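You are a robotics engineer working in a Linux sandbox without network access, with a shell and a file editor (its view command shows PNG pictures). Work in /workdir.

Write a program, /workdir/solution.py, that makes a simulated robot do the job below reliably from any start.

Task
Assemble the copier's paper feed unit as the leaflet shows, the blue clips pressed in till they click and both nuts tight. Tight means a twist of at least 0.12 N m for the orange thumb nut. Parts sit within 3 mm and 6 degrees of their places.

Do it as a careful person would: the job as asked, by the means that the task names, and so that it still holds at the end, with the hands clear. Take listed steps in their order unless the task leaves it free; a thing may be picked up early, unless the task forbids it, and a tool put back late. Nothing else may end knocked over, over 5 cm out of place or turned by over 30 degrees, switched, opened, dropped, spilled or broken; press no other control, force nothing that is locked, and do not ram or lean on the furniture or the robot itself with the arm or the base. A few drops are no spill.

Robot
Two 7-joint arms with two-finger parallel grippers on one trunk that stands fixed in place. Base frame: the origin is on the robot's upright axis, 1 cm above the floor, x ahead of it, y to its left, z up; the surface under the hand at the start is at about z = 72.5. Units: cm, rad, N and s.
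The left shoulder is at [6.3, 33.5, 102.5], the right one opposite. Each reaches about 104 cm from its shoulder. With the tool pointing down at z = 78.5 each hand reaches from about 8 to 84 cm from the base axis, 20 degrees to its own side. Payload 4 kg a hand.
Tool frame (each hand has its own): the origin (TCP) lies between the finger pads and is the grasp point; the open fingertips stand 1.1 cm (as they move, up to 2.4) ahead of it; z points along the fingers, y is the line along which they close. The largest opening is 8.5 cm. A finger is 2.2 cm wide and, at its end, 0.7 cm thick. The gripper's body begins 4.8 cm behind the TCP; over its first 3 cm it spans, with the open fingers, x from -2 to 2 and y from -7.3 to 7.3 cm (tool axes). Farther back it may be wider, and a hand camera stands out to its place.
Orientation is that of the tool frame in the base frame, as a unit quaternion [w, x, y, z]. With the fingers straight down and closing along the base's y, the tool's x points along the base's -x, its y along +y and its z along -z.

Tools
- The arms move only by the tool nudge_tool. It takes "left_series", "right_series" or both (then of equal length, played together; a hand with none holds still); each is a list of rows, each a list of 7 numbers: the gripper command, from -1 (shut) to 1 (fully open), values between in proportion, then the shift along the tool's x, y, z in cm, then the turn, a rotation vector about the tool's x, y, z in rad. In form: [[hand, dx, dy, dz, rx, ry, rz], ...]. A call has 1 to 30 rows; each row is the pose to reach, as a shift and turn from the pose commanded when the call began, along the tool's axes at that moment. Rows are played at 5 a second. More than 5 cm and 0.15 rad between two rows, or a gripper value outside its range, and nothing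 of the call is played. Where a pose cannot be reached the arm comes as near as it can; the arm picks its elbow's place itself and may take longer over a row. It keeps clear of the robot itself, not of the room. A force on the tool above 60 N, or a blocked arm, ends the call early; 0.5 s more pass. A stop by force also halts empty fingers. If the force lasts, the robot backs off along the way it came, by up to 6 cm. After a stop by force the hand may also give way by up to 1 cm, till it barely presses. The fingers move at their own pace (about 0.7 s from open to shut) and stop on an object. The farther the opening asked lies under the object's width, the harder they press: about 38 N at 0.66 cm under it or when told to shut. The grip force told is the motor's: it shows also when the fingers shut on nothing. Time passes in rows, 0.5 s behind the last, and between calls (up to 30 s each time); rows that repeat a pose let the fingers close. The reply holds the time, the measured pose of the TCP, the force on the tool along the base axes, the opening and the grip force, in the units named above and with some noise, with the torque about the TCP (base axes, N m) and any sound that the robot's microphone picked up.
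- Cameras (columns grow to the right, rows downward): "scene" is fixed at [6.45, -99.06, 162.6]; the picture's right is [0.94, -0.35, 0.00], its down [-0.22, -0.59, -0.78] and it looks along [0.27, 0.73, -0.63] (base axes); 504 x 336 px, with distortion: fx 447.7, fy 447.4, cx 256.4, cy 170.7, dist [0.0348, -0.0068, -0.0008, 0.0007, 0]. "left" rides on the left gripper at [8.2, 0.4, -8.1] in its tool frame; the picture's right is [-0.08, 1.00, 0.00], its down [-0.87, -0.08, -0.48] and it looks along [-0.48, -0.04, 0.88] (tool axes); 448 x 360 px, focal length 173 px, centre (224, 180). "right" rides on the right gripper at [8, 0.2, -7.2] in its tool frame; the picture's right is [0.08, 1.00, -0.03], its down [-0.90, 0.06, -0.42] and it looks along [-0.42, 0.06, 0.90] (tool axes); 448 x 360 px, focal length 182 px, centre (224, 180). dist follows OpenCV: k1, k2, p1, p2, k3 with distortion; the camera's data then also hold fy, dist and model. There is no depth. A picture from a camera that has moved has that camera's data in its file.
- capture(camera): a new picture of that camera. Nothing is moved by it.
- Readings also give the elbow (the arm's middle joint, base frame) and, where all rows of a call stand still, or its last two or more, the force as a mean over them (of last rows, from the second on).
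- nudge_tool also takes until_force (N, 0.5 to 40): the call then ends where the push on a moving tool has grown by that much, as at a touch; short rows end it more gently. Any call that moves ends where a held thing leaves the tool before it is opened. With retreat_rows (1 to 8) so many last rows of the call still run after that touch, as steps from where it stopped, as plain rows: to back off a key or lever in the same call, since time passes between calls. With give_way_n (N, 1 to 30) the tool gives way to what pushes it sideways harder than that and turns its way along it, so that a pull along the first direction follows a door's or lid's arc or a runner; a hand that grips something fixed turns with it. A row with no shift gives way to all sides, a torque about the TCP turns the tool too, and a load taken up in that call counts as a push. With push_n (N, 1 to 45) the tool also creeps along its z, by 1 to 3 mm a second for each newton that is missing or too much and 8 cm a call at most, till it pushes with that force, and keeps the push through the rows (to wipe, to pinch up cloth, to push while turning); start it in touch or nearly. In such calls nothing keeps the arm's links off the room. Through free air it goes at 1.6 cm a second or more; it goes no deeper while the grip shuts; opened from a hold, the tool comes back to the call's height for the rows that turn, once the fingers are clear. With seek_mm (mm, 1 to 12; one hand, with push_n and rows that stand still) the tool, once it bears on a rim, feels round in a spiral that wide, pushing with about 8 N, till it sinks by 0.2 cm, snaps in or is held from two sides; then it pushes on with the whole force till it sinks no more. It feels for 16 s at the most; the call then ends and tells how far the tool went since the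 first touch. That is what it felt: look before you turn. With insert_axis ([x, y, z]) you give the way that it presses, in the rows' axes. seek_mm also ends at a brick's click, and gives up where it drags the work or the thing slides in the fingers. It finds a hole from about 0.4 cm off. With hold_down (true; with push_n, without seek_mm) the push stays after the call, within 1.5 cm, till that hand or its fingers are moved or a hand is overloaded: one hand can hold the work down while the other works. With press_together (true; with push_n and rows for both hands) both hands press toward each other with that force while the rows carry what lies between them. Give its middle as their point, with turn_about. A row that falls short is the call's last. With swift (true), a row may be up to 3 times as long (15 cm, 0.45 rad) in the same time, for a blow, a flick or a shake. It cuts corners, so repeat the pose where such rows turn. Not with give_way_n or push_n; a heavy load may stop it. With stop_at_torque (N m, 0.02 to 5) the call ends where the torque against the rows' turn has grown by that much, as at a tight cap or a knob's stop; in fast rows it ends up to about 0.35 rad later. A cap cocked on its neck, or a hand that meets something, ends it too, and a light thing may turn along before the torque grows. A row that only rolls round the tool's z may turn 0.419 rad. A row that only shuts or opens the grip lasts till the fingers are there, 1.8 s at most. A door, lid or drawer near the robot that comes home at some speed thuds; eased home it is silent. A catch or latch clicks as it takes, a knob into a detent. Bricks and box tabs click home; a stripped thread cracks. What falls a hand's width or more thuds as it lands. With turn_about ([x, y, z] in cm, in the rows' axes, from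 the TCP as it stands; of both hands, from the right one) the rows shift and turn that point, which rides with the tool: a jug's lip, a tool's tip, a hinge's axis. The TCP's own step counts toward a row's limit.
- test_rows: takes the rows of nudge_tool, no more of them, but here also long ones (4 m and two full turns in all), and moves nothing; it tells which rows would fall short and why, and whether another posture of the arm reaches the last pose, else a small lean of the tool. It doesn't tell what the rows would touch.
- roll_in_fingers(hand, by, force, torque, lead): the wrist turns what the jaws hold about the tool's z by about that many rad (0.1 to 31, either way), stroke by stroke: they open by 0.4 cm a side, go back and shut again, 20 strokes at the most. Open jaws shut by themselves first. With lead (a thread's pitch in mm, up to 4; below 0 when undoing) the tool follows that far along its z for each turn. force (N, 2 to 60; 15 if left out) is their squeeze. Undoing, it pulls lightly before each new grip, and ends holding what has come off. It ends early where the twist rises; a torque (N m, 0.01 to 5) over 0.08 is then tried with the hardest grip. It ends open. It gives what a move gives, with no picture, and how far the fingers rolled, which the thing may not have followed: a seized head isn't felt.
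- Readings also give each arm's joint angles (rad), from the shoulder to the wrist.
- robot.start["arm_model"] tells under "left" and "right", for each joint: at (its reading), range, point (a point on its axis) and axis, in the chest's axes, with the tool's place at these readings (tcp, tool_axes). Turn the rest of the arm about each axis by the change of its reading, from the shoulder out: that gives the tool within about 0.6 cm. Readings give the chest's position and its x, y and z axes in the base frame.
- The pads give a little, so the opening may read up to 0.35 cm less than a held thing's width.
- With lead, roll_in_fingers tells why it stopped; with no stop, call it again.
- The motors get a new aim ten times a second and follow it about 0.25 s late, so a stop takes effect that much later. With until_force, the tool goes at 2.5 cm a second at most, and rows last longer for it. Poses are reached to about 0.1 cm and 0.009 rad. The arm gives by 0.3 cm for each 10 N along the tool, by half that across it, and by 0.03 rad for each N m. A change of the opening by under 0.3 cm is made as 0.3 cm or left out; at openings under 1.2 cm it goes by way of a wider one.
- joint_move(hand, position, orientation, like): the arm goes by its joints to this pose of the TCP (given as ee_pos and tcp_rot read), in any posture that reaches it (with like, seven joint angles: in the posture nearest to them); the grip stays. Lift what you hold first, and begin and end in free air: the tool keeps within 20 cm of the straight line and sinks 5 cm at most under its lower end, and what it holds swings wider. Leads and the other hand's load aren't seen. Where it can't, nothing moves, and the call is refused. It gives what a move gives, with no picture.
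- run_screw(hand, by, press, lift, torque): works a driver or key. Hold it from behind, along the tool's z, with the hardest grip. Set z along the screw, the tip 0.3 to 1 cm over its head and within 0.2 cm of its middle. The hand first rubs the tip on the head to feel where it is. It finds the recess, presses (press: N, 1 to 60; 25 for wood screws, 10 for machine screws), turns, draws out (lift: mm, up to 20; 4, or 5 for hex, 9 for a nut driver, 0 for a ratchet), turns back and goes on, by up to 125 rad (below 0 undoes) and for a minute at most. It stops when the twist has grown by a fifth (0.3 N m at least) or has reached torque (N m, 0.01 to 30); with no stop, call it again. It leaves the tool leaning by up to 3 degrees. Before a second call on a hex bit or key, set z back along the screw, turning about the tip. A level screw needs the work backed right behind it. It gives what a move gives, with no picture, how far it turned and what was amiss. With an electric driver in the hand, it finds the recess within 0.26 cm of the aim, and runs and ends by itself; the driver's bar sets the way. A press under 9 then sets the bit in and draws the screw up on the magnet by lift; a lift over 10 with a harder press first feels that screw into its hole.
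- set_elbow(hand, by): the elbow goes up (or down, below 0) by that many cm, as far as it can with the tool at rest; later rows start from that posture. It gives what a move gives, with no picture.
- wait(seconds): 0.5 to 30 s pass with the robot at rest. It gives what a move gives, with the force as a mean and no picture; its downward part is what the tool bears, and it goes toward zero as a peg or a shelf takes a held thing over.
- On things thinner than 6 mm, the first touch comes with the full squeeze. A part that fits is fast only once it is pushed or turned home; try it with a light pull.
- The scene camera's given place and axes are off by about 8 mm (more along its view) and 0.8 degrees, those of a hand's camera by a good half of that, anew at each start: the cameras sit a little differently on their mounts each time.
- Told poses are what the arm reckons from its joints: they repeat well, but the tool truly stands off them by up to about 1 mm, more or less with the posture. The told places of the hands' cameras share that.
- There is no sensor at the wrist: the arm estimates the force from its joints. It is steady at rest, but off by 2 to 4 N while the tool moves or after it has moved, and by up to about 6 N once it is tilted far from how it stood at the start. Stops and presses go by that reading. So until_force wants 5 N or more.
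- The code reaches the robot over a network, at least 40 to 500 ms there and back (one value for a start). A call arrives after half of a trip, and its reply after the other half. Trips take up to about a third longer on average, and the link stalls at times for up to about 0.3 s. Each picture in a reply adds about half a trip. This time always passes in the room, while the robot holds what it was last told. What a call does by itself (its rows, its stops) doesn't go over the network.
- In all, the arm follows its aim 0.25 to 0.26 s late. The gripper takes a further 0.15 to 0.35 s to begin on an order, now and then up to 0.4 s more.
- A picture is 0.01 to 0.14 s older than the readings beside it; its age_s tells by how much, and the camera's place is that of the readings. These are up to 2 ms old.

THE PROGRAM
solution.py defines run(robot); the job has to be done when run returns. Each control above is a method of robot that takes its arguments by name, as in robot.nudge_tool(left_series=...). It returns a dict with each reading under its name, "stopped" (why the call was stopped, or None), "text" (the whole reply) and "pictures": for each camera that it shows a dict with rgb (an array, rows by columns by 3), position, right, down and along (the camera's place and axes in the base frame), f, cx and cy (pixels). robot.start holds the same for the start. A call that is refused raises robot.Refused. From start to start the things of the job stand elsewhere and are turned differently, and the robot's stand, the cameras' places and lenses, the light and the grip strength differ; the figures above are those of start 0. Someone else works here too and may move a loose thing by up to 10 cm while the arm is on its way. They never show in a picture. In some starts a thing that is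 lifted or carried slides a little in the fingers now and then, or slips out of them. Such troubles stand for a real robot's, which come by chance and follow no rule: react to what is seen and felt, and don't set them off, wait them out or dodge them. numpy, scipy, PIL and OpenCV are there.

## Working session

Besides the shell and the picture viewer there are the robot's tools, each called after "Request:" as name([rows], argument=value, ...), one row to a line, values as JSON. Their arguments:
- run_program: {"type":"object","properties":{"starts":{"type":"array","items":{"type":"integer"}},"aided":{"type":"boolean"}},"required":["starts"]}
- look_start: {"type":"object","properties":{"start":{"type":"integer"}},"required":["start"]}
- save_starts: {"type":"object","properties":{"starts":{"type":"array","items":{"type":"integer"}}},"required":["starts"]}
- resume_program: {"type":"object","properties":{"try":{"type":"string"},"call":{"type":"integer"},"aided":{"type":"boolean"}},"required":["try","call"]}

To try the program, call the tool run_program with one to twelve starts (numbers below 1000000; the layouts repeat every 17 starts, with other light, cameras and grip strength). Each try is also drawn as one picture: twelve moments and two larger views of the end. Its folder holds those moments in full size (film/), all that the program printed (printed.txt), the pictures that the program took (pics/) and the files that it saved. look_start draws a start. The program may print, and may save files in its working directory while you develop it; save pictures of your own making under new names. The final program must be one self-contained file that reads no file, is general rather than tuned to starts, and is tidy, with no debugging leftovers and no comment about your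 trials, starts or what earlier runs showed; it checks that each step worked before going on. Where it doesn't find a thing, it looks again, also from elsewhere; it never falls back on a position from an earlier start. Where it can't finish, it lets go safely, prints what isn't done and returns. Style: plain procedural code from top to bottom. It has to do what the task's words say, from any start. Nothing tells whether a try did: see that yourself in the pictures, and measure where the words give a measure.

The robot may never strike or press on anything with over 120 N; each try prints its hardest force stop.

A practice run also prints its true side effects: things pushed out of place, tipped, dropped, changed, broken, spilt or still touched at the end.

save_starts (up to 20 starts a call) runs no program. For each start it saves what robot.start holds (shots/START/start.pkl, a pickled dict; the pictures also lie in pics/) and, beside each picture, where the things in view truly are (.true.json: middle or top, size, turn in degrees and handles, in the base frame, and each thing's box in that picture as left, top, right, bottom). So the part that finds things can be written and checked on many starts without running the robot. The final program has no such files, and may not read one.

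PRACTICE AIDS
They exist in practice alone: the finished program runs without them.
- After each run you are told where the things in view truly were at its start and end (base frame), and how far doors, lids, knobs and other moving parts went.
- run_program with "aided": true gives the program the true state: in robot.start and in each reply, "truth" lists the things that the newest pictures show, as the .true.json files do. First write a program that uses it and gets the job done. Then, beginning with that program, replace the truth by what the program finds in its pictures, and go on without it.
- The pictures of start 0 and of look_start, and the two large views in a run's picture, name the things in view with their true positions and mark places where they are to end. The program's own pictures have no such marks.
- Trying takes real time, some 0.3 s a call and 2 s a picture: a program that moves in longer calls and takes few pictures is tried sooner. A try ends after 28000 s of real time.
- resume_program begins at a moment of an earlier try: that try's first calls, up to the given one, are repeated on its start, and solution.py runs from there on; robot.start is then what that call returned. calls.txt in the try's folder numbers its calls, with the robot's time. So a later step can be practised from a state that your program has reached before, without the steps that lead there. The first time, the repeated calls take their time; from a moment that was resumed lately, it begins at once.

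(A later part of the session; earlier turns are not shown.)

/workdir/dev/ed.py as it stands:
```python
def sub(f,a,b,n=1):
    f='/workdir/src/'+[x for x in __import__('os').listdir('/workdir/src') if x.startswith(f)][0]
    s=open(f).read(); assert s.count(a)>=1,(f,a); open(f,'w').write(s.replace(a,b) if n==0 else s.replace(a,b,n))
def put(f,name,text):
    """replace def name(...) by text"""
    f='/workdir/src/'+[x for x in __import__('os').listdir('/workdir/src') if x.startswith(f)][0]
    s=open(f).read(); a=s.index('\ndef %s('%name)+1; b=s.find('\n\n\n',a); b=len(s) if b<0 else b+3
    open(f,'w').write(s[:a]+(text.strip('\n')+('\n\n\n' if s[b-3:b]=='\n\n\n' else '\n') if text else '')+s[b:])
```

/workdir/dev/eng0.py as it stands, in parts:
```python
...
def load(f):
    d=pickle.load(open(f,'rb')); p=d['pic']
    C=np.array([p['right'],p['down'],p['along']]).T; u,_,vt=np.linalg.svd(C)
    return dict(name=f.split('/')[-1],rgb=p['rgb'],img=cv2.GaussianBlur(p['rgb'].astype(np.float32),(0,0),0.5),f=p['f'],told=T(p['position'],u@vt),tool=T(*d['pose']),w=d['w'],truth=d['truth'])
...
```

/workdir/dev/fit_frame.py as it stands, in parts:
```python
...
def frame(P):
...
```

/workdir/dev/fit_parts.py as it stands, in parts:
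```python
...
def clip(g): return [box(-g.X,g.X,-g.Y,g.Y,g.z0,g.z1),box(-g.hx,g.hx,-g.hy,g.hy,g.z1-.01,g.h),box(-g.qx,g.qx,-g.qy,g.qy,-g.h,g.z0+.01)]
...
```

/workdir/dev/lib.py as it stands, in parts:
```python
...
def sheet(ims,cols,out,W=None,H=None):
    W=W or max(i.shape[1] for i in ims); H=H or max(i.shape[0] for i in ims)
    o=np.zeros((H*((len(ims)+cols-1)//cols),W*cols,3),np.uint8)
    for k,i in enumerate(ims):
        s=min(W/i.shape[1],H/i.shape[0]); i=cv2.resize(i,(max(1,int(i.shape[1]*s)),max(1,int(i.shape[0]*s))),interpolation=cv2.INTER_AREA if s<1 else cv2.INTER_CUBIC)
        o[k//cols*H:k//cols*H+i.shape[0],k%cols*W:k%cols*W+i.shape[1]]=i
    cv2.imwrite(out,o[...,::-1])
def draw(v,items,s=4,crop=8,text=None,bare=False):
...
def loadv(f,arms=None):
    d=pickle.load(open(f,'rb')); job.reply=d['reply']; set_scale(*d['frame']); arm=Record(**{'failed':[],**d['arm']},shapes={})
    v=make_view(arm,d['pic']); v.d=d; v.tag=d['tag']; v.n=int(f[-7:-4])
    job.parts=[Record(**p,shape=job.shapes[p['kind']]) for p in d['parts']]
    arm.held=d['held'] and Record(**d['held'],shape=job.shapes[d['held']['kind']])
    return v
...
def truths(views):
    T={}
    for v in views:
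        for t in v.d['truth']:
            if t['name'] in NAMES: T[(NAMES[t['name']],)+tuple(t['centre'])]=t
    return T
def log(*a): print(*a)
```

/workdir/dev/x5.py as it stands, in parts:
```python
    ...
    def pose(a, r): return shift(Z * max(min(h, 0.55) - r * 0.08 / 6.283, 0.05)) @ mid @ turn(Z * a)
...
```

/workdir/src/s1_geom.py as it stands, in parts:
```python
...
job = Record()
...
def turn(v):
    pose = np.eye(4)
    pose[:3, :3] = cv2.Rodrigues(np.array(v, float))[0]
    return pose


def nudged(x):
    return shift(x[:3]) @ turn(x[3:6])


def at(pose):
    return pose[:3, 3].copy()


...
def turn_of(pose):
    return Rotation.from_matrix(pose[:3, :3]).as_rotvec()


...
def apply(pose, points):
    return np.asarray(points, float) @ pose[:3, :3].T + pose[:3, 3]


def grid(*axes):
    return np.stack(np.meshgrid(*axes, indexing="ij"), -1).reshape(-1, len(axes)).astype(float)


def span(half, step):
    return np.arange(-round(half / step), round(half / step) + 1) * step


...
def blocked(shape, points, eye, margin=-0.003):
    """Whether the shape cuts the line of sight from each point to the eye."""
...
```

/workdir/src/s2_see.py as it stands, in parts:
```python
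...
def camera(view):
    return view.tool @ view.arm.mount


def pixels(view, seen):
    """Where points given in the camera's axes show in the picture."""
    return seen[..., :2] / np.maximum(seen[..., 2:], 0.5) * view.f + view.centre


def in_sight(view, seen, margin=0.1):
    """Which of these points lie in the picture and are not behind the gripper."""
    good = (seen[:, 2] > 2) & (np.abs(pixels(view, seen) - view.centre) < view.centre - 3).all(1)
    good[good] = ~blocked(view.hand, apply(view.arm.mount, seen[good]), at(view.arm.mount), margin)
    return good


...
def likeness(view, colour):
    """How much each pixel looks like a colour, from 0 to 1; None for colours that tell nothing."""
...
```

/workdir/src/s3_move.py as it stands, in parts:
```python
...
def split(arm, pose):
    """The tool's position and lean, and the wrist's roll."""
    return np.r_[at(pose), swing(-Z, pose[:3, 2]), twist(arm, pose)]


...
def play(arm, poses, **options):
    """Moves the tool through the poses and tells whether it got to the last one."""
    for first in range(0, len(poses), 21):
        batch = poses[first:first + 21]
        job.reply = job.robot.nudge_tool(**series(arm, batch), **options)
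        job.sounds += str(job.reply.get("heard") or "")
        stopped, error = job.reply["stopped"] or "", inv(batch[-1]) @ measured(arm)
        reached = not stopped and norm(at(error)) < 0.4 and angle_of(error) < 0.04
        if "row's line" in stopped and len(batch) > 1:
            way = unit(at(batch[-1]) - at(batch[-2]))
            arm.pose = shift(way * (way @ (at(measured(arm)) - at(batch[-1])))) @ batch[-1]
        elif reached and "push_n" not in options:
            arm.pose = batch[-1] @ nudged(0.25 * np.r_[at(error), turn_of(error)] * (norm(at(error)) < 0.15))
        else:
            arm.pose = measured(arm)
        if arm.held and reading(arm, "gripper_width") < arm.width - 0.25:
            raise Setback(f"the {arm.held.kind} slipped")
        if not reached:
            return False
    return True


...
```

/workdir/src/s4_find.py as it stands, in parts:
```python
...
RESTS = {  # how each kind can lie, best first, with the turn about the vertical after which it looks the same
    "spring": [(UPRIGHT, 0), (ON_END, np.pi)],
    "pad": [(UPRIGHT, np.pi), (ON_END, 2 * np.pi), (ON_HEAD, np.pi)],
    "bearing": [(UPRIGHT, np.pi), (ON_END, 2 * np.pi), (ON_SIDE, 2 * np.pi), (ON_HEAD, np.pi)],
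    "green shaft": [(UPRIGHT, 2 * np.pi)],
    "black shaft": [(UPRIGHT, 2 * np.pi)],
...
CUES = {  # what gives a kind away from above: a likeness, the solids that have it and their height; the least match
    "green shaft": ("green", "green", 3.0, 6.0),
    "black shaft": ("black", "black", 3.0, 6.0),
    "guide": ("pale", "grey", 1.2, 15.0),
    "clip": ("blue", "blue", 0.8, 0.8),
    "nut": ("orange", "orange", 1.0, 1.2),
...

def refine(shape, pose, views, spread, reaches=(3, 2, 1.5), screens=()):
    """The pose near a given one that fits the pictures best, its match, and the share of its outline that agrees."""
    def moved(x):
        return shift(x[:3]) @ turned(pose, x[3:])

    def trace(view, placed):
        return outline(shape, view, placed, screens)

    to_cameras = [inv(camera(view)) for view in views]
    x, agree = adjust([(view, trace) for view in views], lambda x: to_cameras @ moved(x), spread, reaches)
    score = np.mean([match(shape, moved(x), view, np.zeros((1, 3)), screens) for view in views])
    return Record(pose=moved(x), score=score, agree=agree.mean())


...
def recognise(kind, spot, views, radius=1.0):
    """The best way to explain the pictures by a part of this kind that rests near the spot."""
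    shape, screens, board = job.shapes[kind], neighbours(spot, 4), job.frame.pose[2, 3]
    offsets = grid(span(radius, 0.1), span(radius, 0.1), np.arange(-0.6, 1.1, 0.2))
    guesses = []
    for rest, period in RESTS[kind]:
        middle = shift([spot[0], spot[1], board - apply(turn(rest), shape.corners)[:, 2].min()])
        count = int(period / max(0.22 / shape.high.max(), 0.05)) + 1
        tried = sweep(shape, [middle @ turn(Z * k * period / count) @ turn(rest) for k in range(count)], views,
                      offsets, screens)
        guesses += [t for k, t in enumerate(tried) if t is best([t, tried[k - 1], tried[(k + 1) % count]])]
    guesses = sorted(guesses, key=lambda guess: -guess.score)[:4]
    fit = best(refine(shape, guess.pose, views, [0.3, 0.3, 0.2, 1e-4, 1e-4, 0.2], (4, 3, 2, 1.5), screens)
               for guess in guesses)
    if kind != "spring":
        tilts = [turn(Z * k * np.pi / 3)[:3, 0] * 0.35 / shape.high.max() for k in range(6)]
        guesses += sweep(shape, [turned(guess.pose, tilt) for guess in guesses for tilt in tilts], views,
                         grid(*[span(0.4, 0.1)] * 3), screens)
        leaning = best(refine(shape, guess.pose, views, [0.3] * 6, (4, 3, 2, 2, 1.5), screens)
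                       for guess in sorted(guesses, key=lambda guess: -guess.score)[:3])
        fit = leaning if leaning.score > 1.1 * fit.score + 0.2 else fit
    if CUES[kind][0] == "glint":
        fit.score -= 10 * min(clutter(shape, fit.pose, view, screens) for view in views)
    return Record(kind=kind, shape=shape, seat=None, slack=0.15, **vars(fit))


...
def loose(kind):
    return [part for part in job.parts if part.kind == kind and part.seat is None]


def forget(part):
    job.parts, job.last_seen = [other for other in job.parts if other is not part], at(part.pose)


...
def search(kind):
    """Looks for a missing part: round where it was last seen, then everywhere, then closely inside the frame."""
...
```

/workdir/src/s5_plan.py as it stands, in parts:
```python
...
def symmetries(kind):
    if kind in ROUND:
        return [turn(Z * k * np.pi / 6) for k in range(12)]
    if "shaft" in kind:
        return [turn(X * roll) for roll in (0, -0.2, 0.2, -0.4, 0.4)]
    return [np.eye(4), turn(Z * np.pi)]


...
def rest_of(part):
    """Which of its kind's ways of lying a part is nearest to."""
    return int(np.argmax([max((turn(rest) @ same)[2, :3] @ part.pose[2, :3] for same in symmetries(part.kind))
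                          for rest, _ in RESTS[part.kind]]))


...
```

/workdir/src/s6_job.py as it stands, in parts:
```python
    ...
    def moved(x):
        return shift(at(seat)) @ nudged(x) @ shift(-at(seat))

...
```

```bash
cd /workdir/dev && cat crop.py; sed -n 1,200p ../src/s2_see.py
```

```text
from lib import *
# crop.py kind r run:n,n ... : crops round the (last known / held) part of that kind
ims=[]; kind=sys.argv[1]; r=float(sys.argv[2])
for a in sys.argv[3:]:
    d,ns=a.split(':'); R,s=d.split('_')
    for n in ns.split(','):
        v=loadv('/workdir/runs/%03d_start%s/v%03d.pkl'%(int(R),s,int(n)))
        P=[at(v.tool@v.arm.in_hand)] if v.arm.held else [at(p.pose) for p in job.parts if p.kind==kind]
        S=apply(inv(camera(v)),P); uv=pixels(v,S); k=norm(uv-v.centre,axis=1).argmin(); h=r*v.f/S[k,2]
        M=np.array([[-h/100,0,uv[k,0]+h],[0,-h/100,uv[k,1]+h]]); im=cv2.warpAffine(np.asarray(v.d['pic']['rgb']),M,(200,200),flags=cv2.INTER_CUBIC|cv2.WARP_INVERSE_MAP)
        cv2.putText(im,d+':'+n,(3,14),0,.5,(255,0,255),1); ims.append(im)
sheet(ims,min(len(ims),7),'/workdir/tmp/a.png')
# ---------------------------------------------------------------- pictures

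BARE_BOARD = np.array([p for p in grid(span(34, 2), span(14, 1) - 1.5, [0]) if abs(p[0]) > 14 or abs(p[1]) > 7])


def make_view(arm, picture):
    """A picture with the tool's pose and the maps that shapes are matched against."""
    tool = told_pose(picture) @ inv(arm.told_mount)
    opening = round(max(job.reply[arm.name + "_gripper_width"], 0.0), 2)
    image = cv2.GaussianBlur(np.asarray(picture["rgb"], np.float32), (0, 0), 0.5) * arm.balance
    return Record(arm=arm, tool=tool, opening=opening, image=image, f=picture["f"], maps={},
                  centre=np.array([picture["cx"], picture["cy"]]) - 0.5, hand=make_shape(hand_solids(opening), 10))


def told_pose(picture):
    u, _, vt = np.linalg.svd(np.array([picture["right"], picture["down"], picture["along"]]).T)
    pose = shift(picture["position"])
    pose[:3, :3] = u @ vt
    return pose


def snap(arm):
    return make_view(arm, job.robot.capture(camera=arm.name)["pictures"][arm.name])


def camera(view):
    return view.tool @ view.arm.mount


def pixels(view, seen):
    """Where points given in the camera's axes show in the picture."""
    return seen[..., :2] / np.maximum(seen[..., 2:], 0.5) * view.f + view.centre


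def in_sight(view, seen, margin=0.1):
    """Which of these points lie in the picture and are not behind the gripper."""
    good = (seen[:, 2] > 2) & (np.abs(pixels(view, seen) - view.centre) < view.centre - 3).all(1)
    good[good] = ~blocked(view.hand, apply(view.arm.mount, seen[good]), at(view.arm.mount), margin)
    return good


def sample(image, uv, mode=cv2.INTER_LINEAR):
    return cv2.remap(image, uv.astype(np.float32), None, mode, borderMode=cv2.BORDER_REPLICATE)


def ramp(value, low, high):
    return np.clip((value - low) / (high - low), 0, 1)


def on_board(view, image):
    """The image's values where it shows the board."""
    seen = apply(inv(camera(view)) @ job.frame.pose, BARE_BOARD)
    return np.append(sample(image, pixels(view, seen)[None])[0][in_sight(view, seen)], np.median(image[:180:4, ::4]))


def likeness(view, colour):
    """How much each pixel looks like a colour, from 0 to 1; None for colours that tell nothing."""
    if colour not in view.maps:
        r, g, b = view.image.transpose(2, 0, 1) + 10
        level = np.median(g[:180:4, ::4])
        if colour == "black":
            like = ramp(np.maximum(r, b) / level, 0.75, 0.3)
        elif colour == "hole":
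            like = ramp(g / level, 1.0, 0.3)
        elif colour == "blue":
            like = ramp((b - r) / (b + r), 0.08, 0.3)
        elif colour == "green":
            like = ramp((g - np.maximum(r, b)) / g, 0.04, 0.2)
        elif colour == "orange":
            like = ramp((r - g) / (r + g), 0.04, 0.2) * ramp((r - b) / (r + b), 0.2, 0.45)
        elif colour == "glint":
            contrast = cv2.morphologyEx(np.log(b), cv2.MORPH_GRADIENT, np.ones((7, 7)))
            like = likeness(view, "pale") * ramp(contrast, 0.2, 0.45)
        elif colour == "warm":
            like = ramp((r - b) / (r + b), 0.17, 0.27)
        elif colour == "pale":
            tint = cv2.GaussianBlur((b - r) / (b + r), (0, 0), 0.8)
            like = ramp(tint - np.median(on_board(view, tint)), 0.025, 0.07) * ramp(tint, 0.25, 0.15)
        else:
            like = None
        view.maps[colour] = like
    return view.maps[colour]


def outline(shape, view, placed, screens=()):
    """The edge points of a shape, placed in the camera's axes, that the picture shows."""
    eye = at(inv(placed))
    sight = unit(eye - shape.points)
    one, other = (sight * shape.one).sum(1), (sight * shape.other).sum(1)
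    i = np.flatnonzero(np.where(shape.smooth, one * other < 0, (one > 0) | (other > 0) | shape.hollow))
    i = i[in_sight(view, apply(placed, shape.points[i]))]
    i = i[~blocked(shape, shape.points[i], eye)]
    for screen in screens:
        to_screen = inv(screen.pose) @ camera(view)
        i = i[~blocked(screen.shape, apply(to_screen @ placed, shape.points[i]), at(to_screen), 0.1)]
    points, out = shape.points[i], unit(shape.one[i] + shape.other[i])
    uv = pixels(view, apply(placed, points))
    along = pixels(view, apply(placed, points + shape.steps[i])) - uv
    normal = unit(along[:, ::-1] * [1, -1])
    normal[((pixels(view, apply(placed, points + 0.01 * out)) - uv) * normal).sum(1) < 0] *= -1
    rim = one[i] * other[i] < 0
    for colour, same in shape.by_colour.items():
        k = rim & (shape.colours[i] == colour)
        rim[k] = ~blocked(same, eye + 5 * (points[k] + 0.05 * out[k] - eye), eye)
    return Record(points=points, uv=uv, normal=normal, length=norm(along, axis=1), rim=rim, colours=shape.colours[i])


def select(edge, keep):
    return Record(**{name: value[keep] for name, value in vars(edge).items()})


def find_edges(view, edge, reach):
    """For each edge point: how far along its normal the picture has an edge, and how clear that is."""
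    steps = span(reach + 1, 0.5)
    lines = edge.uv[:, None] + steps[:, None] * edge.normal[:, None]
    aside = 0.8 * edge.normal[:, None, ::-1] * [1, -1]
    profile = sum(sample(view.image, lines + k * aside, cv2.INTER_CUBIC) for k in (-1, 0, 1)) / 3
    slope = norm(profile[:, 2:] - profile[:, :-2], axis=2) / np.sqrt(3)
    merit = slope[:, 1:-1] * ((slope[:, 1:-1] >= slope[:, 2:]) & (slope[:, 1:-1] > slope[:, :-2]))
    for colour in set(edge.colours[edge.rim]):
        if likeness(view, colour) is not None:
            k = edge.rim & (edge.colours == colour)
            inner, outer = (sample(likeness(view, colour), lines[k, 2:-2] + d * edge.normal[k, None]) for d in (-1.3, 1.3))
            merit[k] *= ramp(inner - outer, 0, 0.2)
    best = (np.sqrt(merit) * np.exp(-0.5 * (steps[2:-2] / reach) ** 2)).argmax(1)
    rows = np.arange(len(best))
    a, b, c = (slope[rows, best + k] for k in range(3))
    peak = np.clip(0.25 * (a - c) / np.minimum(a - 2 * b + c, -1e-6), -0.25, 0.25)
    glare = 0.09 * np.sign((profile[rows, best + 3] - profile[rows, best + 1]).sum(1))
    return steps[best + 2] + peak + glare, ramp(merit[rows, best], 2, 20)


def adjust(sights, place, spread, reaches, x=None):
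    """Finds the numbers x that lay outlines on the pictures' edges.

    sights: (view, function that gives the outline of a placed shape); place(x): the placing for each sight;
    spread: how far each number is expected to lie from zero. Also gives the share of edge points that agree.
    """
    x = np.zeros(len(spread)) if x is None else x
    prior = np.asarray(spread, float) ** -2
    agree = np.zeros(len(sights))
    for reach in reaches:
        placed = np.array(place(x))
        change = np.array([(np.array(place(x + 1e-5 * e)) - placed)[:, :3] / 1e-5 for e in np.eye(len(x))])
        rows = []
        for k, (view, trace) in enumerate(sights):
            edge = trace(view, placed[k])
            if len(edge.uv):
                miss, clear = find_edges(view, edge, reach)
                seen = apply(placed[k], edge.points)
                pull = np.c_[edge.normal, -(edge.normal * seen[:, :2]).sum(1) / seen[:, 2]] * view.f / seen[:, 2:]
                lever = pull[:, :, None] * np.c_[edge.points, np.ones(len(seen))][:, None]
                rows.append((lever.reshape(-1, 12) @ change[:, k].reshape(-1, 12).T, miss,
                             clear * np.minimum(edge.length, 2), np.full(len(miss), k)))
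        if not rows:
            break
        slope, miss, weight, owner = (np.concatenate(column) for column in zip(*rows))
        step = np.zeros(len(x))
        for width in max(0.3, reach / 5) * np.array([4, 2, 1.5, 1, 1, 1]):
            w = 2 * weight / (1 + ((miss - slope @ step) / width) ** 2)
            step = np.linalg.solve(slope.T @ (slope * w[:, None]) + np.diag(prior), slope.T @ (w * miss) - prior * x)
        x = x + step
        fits = (np.abs(miss - slope @ step) < 0.7) & (weight > 0.1)
        agree = np.bincount(owner, fits, len(sights)) / np.maximum(np.bincount(owner, None, len(sights)), 20)
    return x, agree


# ---------------------------------------------------------------- the cameras and the frame

def finger_outline(view, placed):
    bare = Record(**{**vars(view), "hand": make_shape(hand_solids(view.opening)[:1], 10)})
    edge = outline(make_shape(finger_solids(view.opening), 0.1), bare, placed)
    free = (edge.points[:, 2] > fingertip(view.opening) - 0.6) | (np.abs(edge.points[:, 1]) < view.opening / 2 + 0.01)
    return select(edge, edge.rim & free)


def frame_outline(view, placed, screens=()):
    edge = outline(job.frame.shape, view, placed, screens)
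    return select(edge, edge.rim & (edge.colours == "black"))


def mount_from_fingers(view):
    """Corrects the camera's place on the hand by where the fingers show in its picture."""
    arm = view.arm
    edge = finger_outline(view, inv(arm.mount))
    offsets = grid(span(0.9, 0.1), span(0.9, 0.1), span(3.6, 0.15))
    uv = pixels(view, apply(inv(arm.mount), edge.points) - offsets[:, None])
    shade = np.log(cv2.GaussianBlur(view.image.mean(2), (0, 0), 1.0) + 30)
    score = np.minimum(sample(shade, uv + 2 * edge.normal) - sample(shade, uv - 2 * edge.normal), 0.5).mean(1)
    rough = arm.mount @ shift(offsets[score.argmax()])
    x, agree = adjust([(view, finger_outline)], lambda x: [inv(rough @ shift(x))], [0.3] * 3, [3, 2, 1.5])
    if agree[0] > 0.6:
        arm.mount = rough @ shift(x)
    return agree[0]


def spot_frame(view, height):
    """Finds the frame in a picture from afar, by its black walls and brackets; None if it isn't there."""
    dark = np.r_[grid([-9.2, 9.2], span(4, 1), [1.5]), grid([-9.2, 9.2], [-3.9, -0.8, 0.8, 3.9], [3.7]),
                 grid([-2.1, 2.1], [-3.2, -2.6, -2.0, -1.4], [1.4])]
```

```bash
cd /workdir/dev && cat > t_rec.py <<'E'
from lib import *
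# t_rec.py kind run:n (last view of the pair)
kind=sys.argv[1]; ims=[]
for a in sys.argv[2:]:
    d,ns=a.split(':'); R,s=d.split('_')
    for n in ns.split(','):
        V=[loadv('/workdir/runs/%03d_start%s/v%03d.pkl'%(int(R),s,int(n)-k)) for k in (1,0)]
        mid=np.mean([apply(camera(v),[0,-3,15]) for v in V],0)
        p=min(loose(kind),key=lambda p:norm(at(p.pose)-mid)); forget(p)
        f=recognise(kind,at(p.pose),V)
        T=min([t for k,t in truths(V).items() if k[0]==kind],key=lambda t:norm(t['centre']-at(f.pose)),default=None)
        print(a,n,'before',rest_of(p),'%.1f'%p.score,'now',rest_of(f),'%.1f %.2f'%(f.score,f.agree),at(f.pose),T and (T['centre'],T['yaw'],T['tilt']))
        for v in V:
            ims+=[draw(v,[(f.shape,f.pose)],8)]
            P=apply(inv(camera(v)),at(f.pose)); uv=pixels(v,P); h=2.6*v.f/P[2]
            ims+=[cv2.warpAffine(np.asarray(v.d['pic']['rgb']),np.array([[-h/125,0,uv[0]+h],[0,-h/125,uv[1]+h]]),(250,250),flags=cv2.INTER_CUBIC|cv2.WARP_INVERSE_MAP)]
sheet(ims,4,'/workdir/tmp/a.png',250,250)
E
python t_rec.py clip 15_7:104; awk '$1>=734 && $1<=800' ../runs/015_start7/log.txt | cut -c1-170
```

```text
15_7:104 104 before 1 2.4 now 2 3.0 0.48 [37.612 -8.018 74.873] ([37.8, -7.9, 75.2], -60.0, 96)
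734 c528 inspect clip 123 ([11.09, -10.05, 0.48], 2, 151, 3.0, 0.5, 'T[0.1, 0.1, 0.2] t96')
734 c529 plan move clip right 2.79 [0.744 0.    2.637] [-0.328  0.062  0.     1.36 ] [ 48.545 -14.935  77.926  -0.606  -0.35    0.      1.316]
740 c531 hover 124 [ 0.087 -0.127  0.   ] 0.41 0.06
746 c534 grip 2.88 2.79 54.5
749 c537 hold 125 ([-0.0, 0.0, -0.0], 0.0, -5.0, 0.02) ([0.47, 0.0, 0.55], 0.0, -5.0, 0.12)  T[-0.1, 0.3, 0.1] t69
752 c539 lowered [-0.029 -0.013  0.085]
756 c541 == clip cpu 60
759 c547 inspect clip 127 ([18.17, 2.18, 0.62], 1, 96, 0.9, 0.76, 'T[0.1, -0.0, 0.0] t96')
759 c548 plan move clip right 1.64 [-0.202  0.     2.942] [ 0.568  0.409 -0.    -1.043] [ 49.11  -18.244  77.235   0.98   -0.      0.      1.856]
765 c550 hover 128 [-0.05   0.145  0.   ] 0.56 3.07
771 c553 grip 1.68 1.64 53.2
778 c557 hold 129 ([-0.0, 0.0, -0.0], -0.0, 0.8, 0.09) ([-0.48, -0.0, 0.33], 0.0, 2.2, 0.56)  T[0.0, -0.2, -0.1] t4
781 c559 lowered [ 0.    -0.054  0.164]
784 c561 == clip cpu 61
787 c567 inspect clip 131 ([18.14, 1.9, 0.84], 0, 0, 2.7, 0.67, 'T[0.1, 0.0, 0.1] t0')
787 c568 plan fit right [-0.     0.     2.445] [-0.    -0.     0.     1.216] [ 0.    -0.     0.     0.714]
789 c570 hover 132 [-0.001  0.025 -0.   ] 0.7 0.58
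795 c573 grip 1.68 1.64 57.7
799 c576 hold 133 ([-0.0, -0.0, -0.0], 0.0, 1.2, 0.15) ([-0.01, -0.0, -0.13], -0.01, 1.6, 0.43)  T[0.0, -0.1, 0.1] t0
799 c576 frame [ 0.039 -0.13  -0.151 -0.001 -0.     0.002] [0.859]
```

View /workdir/tmp/a.png

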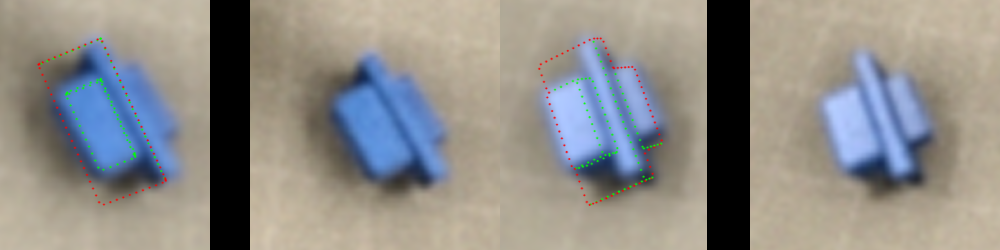

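```bash
cd /workdir/dev
cat > t_cand.py <<'E'
from lib import *
import lib,re
out=[]; _ref=refine; got=[]
def ref(*a,**k):
    f=_ref(*a,**k); f.lean=a[3][3]>.1; got.append(Record(**vars(f))); return f
lib.refine=ref
for d in sys.argv[2:]:
    for l in open(d+'/log.txt'):
        m=re.search(r'inspect ([a-z ]+) (\d+) \(\[(.*?)\]',l)
        if not m or m[1] not in ('clip','nut','bearing'): continue
        kind,n=m[1],int(m[2])
        V=[loadv(d+'/v%03d.pkl'%(n-k)) for k in (1,0)]
        spot=apply(job.frame.pose,eval(m[3]))
        p=min(loose(kind),key=lambda p:norm(at(p.pose)-spot)); forget(p); got.clear()
        f=recognise(kind,at(p.pose),V)
        T=min([t for k,t in truths(V).items() if k[0]==kind],key=lambda t:norm(t['centre']-at(f.pose)),default=None)
        out.append(dict(d=d,n=n,kind=kind,T=T,prev=p.pose,chosen=f.pose,c=[vars(g) for g in got]))
pickle.dump(out,open(sys.argv[1],'wb'))
E
time (python t_cand.py ../tmp/c1.pkl ../runs/015_start* & python t_cand.py ../tmp/c2.pkl ../runs/014_start{0,2,5,8,13} ../runs/013_start{17,22,25}; wait)
```

```text
real	0m59.465s
user	1m53.302s
sys	0m2.739s
```

```bash
cd /workdir/dev && cat > t_cand2.py <<'E'
from lib import *
D=pickle.load(open('../tmp/c1.pkl','rb'))+pickle.load(open('../tmp/c2.pkl','rb'))
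def err(pose,T):
    return norm(at(pose)-T['centre']), np.degrees(np.arccos(np.clip(pose[2,2],-1,1)))-T['tilt']
n=0
for e in D:
    T=e['T']
    if T is None: continue
    R=max((c for c in e['c'] if not c['lean']),key=lambda c:c['score']); L=max((c for c in e['c'] if c['lean']),key=lambda c:c['score'])
    ch=err(e['chosen'],T); n+=1
    lean=L['score']>1.1*R['score']+.2
    if ch[0]>.35 or abs(ch[1])>8 or lean or R['score']<1.6 or R['agree']<.5:
        print(e['d'][8:].replace('start',''),e['n'],e['kind'][:4],'T',T['tilt'],'R %.1f %.2f e%.1f %d'%(R['score'],R['agree'],*err(R['pose'],T)),' L %.1f %.2f e%.1f %d'%(L['score'],L['agree'],*err(L['pose'],T)),'*'*lean)
print(n)
E
python t_cand2.py
```

```text
Traceback (most recent call last):
  File "/workdir/dev/t_cand2.py", line 13, in <module>
    print(e['d'][8:].replace('start',''),e['n'],e['kind'][:4],'T',T['tilt'],'R %.1f %.2f e%.1f %d'%(R['score'],R['agree'],*err(R['pose'],T)),' L %.1f %.2f e%.1f %d'%(L['score'],L['agree'],*err(L['pose'],T)),'*'*lean)
                                                                                                                                                                                                               ~~~^~~~~
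TypeError: can't multiply sequence by non-int of type 'numpy.bool'
```

```bash
cd /workdir/dev && sed -i "s/'\*'\*lean/'*'*int(lean)/" t_cand2.py && python t_cand2.py
```

```text
015_1 66 bear T 0 R -2.6 0.16 e7.6 179  L -1.6 0.28 e7.3 156 *
015_1 124 clip T 85 R 1.4 0.54 e0.3 94  L 3.1 0.74 e0.1 0 *
015_3 94 clip T 96 R -3.9 0.20 e6.5 24  L -3.5 0.28 e6.9 18 *
015_6 108 clip T 96 R 1.7 0.44 e0.2 0  L 1.9 0.57 e0.6 -3 
015_6 112 clip T 96 R 1.4 0.60 e0.3 0  L 1.5 0.44 e0.3 -92 
015_6 122 clip T 0 R 1.2 0.57 e0.2 0  L 1.4 0.62 e0.1 4 
015_7 104 clip T 96 R 2.4 0.29 e0.6 83  L 3.0 0.48 e0.4 54 *
015_7 106 clip T 96 R 2.2 0.33 e0.5 83  L 3.0 0.49 e0.3 55 *
015_7 121 clip T 96 R 2.1 0.58 e0.2 0  L 3.1 0.48 e0.4 55 *
015_7 123 clip T 96 R 2.0 0.63 e0.2 0  L 3.0 0.50 e0.3 55 *
015_7 127 clip T 96 R 0.9 0.76 e0.1 0  L 0.9 0.74 e0.1 -4 
014_0 152 clip T 0 R 3.6 0.75 e0.1 0  L 4.4 0.78 e0.1 3 *
014_2 48 bear T 20 R 1.9 0.44 e0.4 -19  L 6.4 0.82 e0.1 0 *
014_2 97 clip T 96 R -3.3 0.17 e8.0 24  L -2.9 0.21 e8.7 11 *
014_5 54 bear T 0 R 6.2 0.79 e0.4 0  L 6.4 0.81 e0.4 2 
014_8 118 clip T 96 R -4.7 0.26 e4.7 -95  L -4.2 0.21 e6.0 12 *
014_8 214 nut T 0 R -1.2 0.22 e0.7 0  L 2.8 0.93 e0.1 0 *
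014_13 64 bear T 0 R -2.0 0.36 e6.9 179  L -1.3 0.29 e7.0 158 *
014_13 124 clip T 0 R 2.1 0.74 e0.1 0  L 2.6 0.79 e0.2 3 *
229
```

```bash
cd /workdir/dev && cat > t_cand3.py <<'E'
from lib import *
D=pickle.load(open('../tmp/c1.pkl','rb'))+pickle.load(open('../tmp/c2.pkl','rb')); ims=[]
for e in D:
    if (e['d'][8:],e['n']) in [('015_start7',123),('015_start7',127),('015_start6',108),('015_start6',122)]:
        R=max((c for c in e['c'] if not c['lean']),key=lambda c:c['score'])
        for k in (1,0):
            v=loadv(e['d']+'/v%03d.pkl'%(e['n']-k)); ims.append(draw(v,[(job.shapes['clip'],R['pose'])],8,4))
            v.image=np.repeat(likeness(v,'blue')[...,None]*255,3,2); ims.append(draw(v,[(job.shapes['clip'],R['pose'])],8,4))
sheet(ims,4,'/workdir/tmp/a.png',230,230)
E
python t_cand3.py
```

```text
(no output)
```

View /workdir/tmp/a.png

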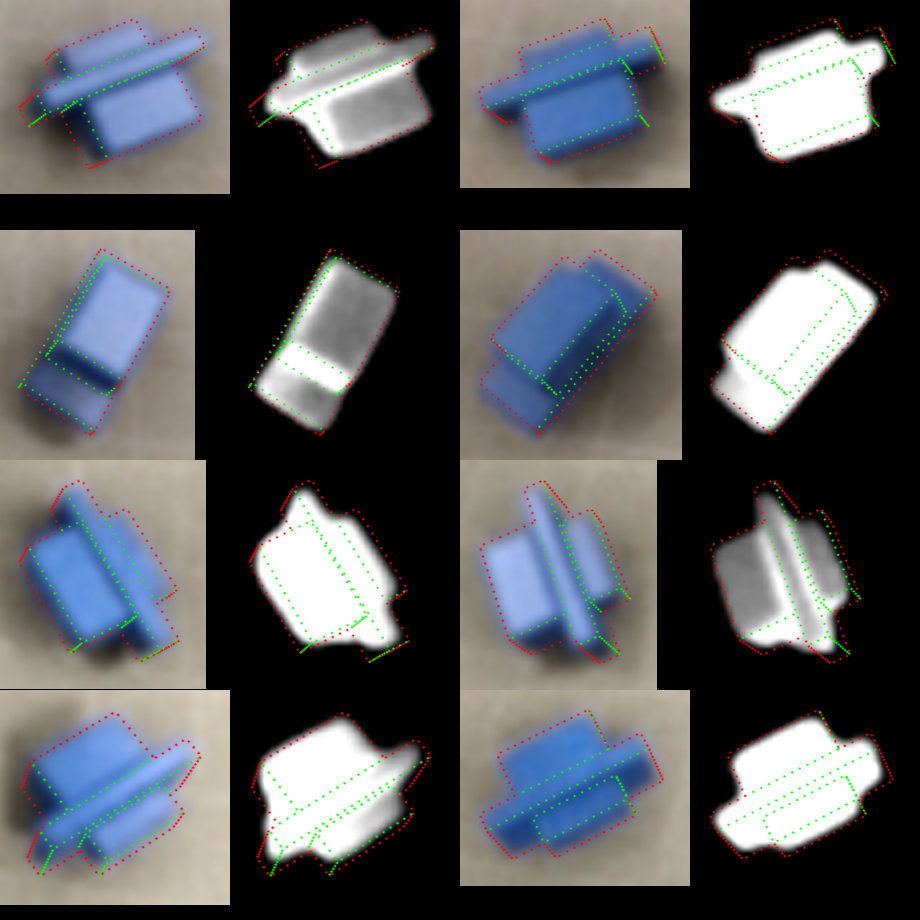

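```bash
cd /workdir/dev && cat > t_cand4.py <<'E'
from lib import *
D=pickle.load(open('../tmp/c1.pkl','rb'))+pickle.load(open('../tmp/c2.pkl','rb'))
def ov(shape, pose, view, colour):
    placed = inv(camera(view)) @ pose
    rays = at(placed) + grid(span(2, 0.1), span(2, 0.1), [0])
    rays = rays[in_sight(view, rays)]
    inside = blocked(shape, apply(inv(placed), 2 * rays), at(inv(placed)))
    u,v=np.round(pixels(view, rays)).astype(int).T
    coloured = likeness(view, colour)[v,u] > 0.2
    return (inside & coloured).sum() / max((inside | coloured).sum(), 1),(inside & coloured).sum() / max(inside.sum(), 1)
E=[]
for e in D:
    T=e['T']
    if T is None or e['kind']=='bearing': continue
    V=[loadv(e['d']+'/v%03d.pkl'%(e['n']-k)) for k in (1,0)]
    rows=[]
    for c in e['c']:
        p=c['pose']; ok=norm(at(p)-T['centre'])<.42 and abs(np.degrees(np.arccos(np.clip(p[2,2],-1,1)))-T['tilt'])<12
        bad=norm(at(p)-T['centre'])>.6 or abs(np.degrees(np.arccos(np.clip(p[2,2],-1,1)))-T['tilt'])>22
        rows.append([ok,bad,c['lean'],c['score'],c['agree'],*np.mean([ov(job.shapes[e['kind']],p,v,CUES[e['kind']][0]) for v in V],0),*p[:3,2]])
    E.append((e['d'][8:]+':%d'%e['n'],e['kind'],np.array(rows,float)))
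pickle.dump(E,open('../tmp/c3.pkl','wb'))
E
python t_cand4.py; cat > /tmp/b.py <<'E'
import pickle,numpy as np
np.set_printoptions(suppress=True,precision=2,linewidth=170)
E=pickle.load(open('/workdir/tmp/c3.pkl','rb'))
for kind in('clip','nut'):
  S=[]
  for n,k,r in E:
    if k==kind and r[:,0].any():
        ok=r[:,0]>0; b=r[ok][r[ok,5].argmax()]; same=r[:,7:]@b[7:]>.8; S.append((n,r[ok&same],r[(r[:,1]>0)|~same]))
  print(kind,len(S),'iou',np.percentile([g[:,5].max() for n,g,b in S],[0,5,50]),'fill',np.percentile([g[:,6].max() for n,g,b in S],[0,5,50]))
  for w in [(1,0,0,0),(1,5,0,0),(1,0,5,0),(1,0,10,0),(1,0,20,0),(1,0,0,10),(1,0,0,20)]:
    m=sorted(((g[:,3:7]@w).max()-(b[:,3:7]@w).max()) for n,g,b in S if len(b)); print(w,np.array(m[:12]))
E
python /tmp/b.py
```

```text
clip 141 iou [0.81 0.87 0.92] fill [0.86 0.89 0.95]
(1, 0, 0, 0) [-1.09 -1.08 -1.03 -0.8  -0.33 -0.28 -0.12 -0.09 -0.08  0.03  0.14  0.17]
(1, 5, 0, 0) [-0.75 -0.56 -0.44  0.04  0.07  0.45  0.5   0.68  0.82  0.82  0.91  1.  ]
(1, 0, 5, 0) [-0.2  -0.1  -0.07  0.25  0.63  0.63  0.66  0.79  0.83  0.96  0.97  1.07]
(1, 0, 10, 0) [0.68 0.78 0.88 0.89 1.03 1.05 1.06 1.24 1.31 1.38 1.4  1.43]
(1, 0, 20, 0) [1.09 1.48 1.5  1.79 1.8  1.88 1.94 2.03 2.13 2.15 2.18 2.22]
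(1, 0, 0, 10) [-0.14 -0.11 -0.04  0.03  0.3   0.36  0.48  0.54  0.64  0.66  0.79  0.86]
(1, 0, 0, 20) [-0.11  0.5   0.62  0.64  0.69  0.74  0.8   0.85  0.88  0.93  0.94  0.96]
nut 30 iou [0.28 0.54 0.77] fill [0.29 0.55 0.79]
(1, 0, 0, 0) [0.97 1.75 2.19 2.22 2.25 2.26 2.27 2.29 2.33 2.35 2.35 2.35]
(1, 5, 0, 0) [2.73 2.91 3.33 3.42 3.62 3.75 3.92 4.12 4.13 4.23 4.28 4.31]
(1, 0, 5, 0) [0.99 2.12 2.23 2.24 2.26 2.29 2.31 2.37 2.37 2.38 2.39 2.39]
(1, 0, 10, 0) [1.01 2.06 2.11 2.22 2.23 2.26 2.31 2.37 2.42 2.42 2.42 2.45]
(1, 0, 20, 0) [1.05 1.83 1.87 1.92 2.07 2.17 2.23 2.3  2.33 2.38 2.43 2.47]
(1, 0, 0, 10) [0.78 1.84 2.07 2.12 2.3  2.37 2.37 2.41 2.42 2.43 2.44 2.45]
(1, 0, 0, 20) [0.59 0.79 1.84 1.95 2.23 2.33 2.34 2.38 2.39 2.46 2.48 2.51]
```

```bash
cd /workdir/dev && cat > e_.py <<'E'
from ed import *
sub('s4','def refine(','''def overlap(shape, pose, view, colour):
    """How far a small part's silhouette and the patch of its colour coincide, from 0 to 1."""
    placed = inv(camera(view)) @ pose
    rays = at(placed) + grid(span(2, 0.1), span(2, 0.1), [0])
    rays = rays[in_sight(view, rays)]
    u, v = np.round(pixels(view, rays)).astype(int).T
    inside, coloured = blocked(shape, apply(inv(placed), 2 * rays), at(inv(placed))), likeness(view, colour)[v, u] > 0.2
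    return (inside & coloured).sum() / max((inside | coloured).sum(), 1)


def refine(''')
sub('s4','''    return Record(pose=moved(x), score=score''','''    if "blue" in shape.by_colour:
        score += 15 * np.mean([max(overlap(shape, moved(x), view, "blue") - 0.6, 0) for view in views])
    return Record(pose=moved(x), score=score''')
sub('s4','key=lambda guess: -guess.score)[:4]','key=lambda guess: -guess.score)[:2 + len(RESTS[kind])]')
sub('s4','''    if CUES[kind][0] == "glint":
        fit.score -=''','''    if "shaft" in kind:
        fit.pose = fit.pose @ turn(-X * np.arctan2(fit.pose[2, 1], fit.pose[2, 2]))
    if CUES[kind][0] == "glint":
        fit.score -=''')
sub('s3','''            arm.pose = batch[-1] @ nudged(0.25 * np.r_[at(error), turn_of(error)] * (norm(at(error)) < 0.15))
''','''            free = not options and norm(at(batch[-1]) - at(arm.pose)) > 0.9
            trust = 0.3 if norm(at(error)) < 0.12 else 0.85 * free
            arm.pose = batch[-1] @ nudged(np.r_[trust * at(error), min(trust, 0.3) * turn_of(error)])
''')
sub('s3','''    """Moves the tool through the poses and tells whether it got to the last one."""''','''    """Moves the tool through the poses and tells whether it got to the last one.

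    arm.pose is the commanded pose, from which the next rows count; it is kept true by the noisy readings.
    """''')
E
python e_.py; python t_rec.py clip 15_7:104,106,121,123 15_1:124; cat > t_hold.py <<'E'
from lib import *
ims=[]
for a in sys.argv[1:]:
    d,ns=a.split(':'); R,s=d.split('_')
    for n in ns.split(','):
        v=loadv('/workdir/runs/%03d_start%s/v%03d.pkl'%(int(R),s,int(n)))
        ims.append(draw(v,[(v.arm.held.shape,v.tool@v.arm.in_hand)],8,10,d+':'+n))
sheet(ims,min(len(ims),4),'/workdir/tmp/a.png',260,260)
E
python t_hold.py 15_7:129,133 15_1:168,167
```

```text
15_7:104,106,121,123 104 before 1 2.4 now 1 6.3 0.65 [37.664 -7.84  75.19 ] ([37.8, -7.9, 75.2], -60.0, 96)
15_7:104,106,121,123 106 before 2 3.0 now 1 5.7 0.55 [37.72  -7.864 75.36 ] ([37.8, -7.9, 75.2], -60.0, 96)
15_7:104,106,121,123 121 before 2 3.0 now 1 6.0 0.58 [37.68  -7.848 75.294] ([37.8, -7.9, 75.2], -60.0, 96)
15_7:104,106,121,123 123 before 2 3.1 now 1 5.6 0.63 [37.664 -7.808 75.303] ([37.8, -7.9, 75.2], -60.0, 96)
15_1:124 124 before 1 2.9 now 1 6.8 0.74 [26.181 21.639 74.647] ([26.2, 21.7, 74.6], 163.0, 85)
```

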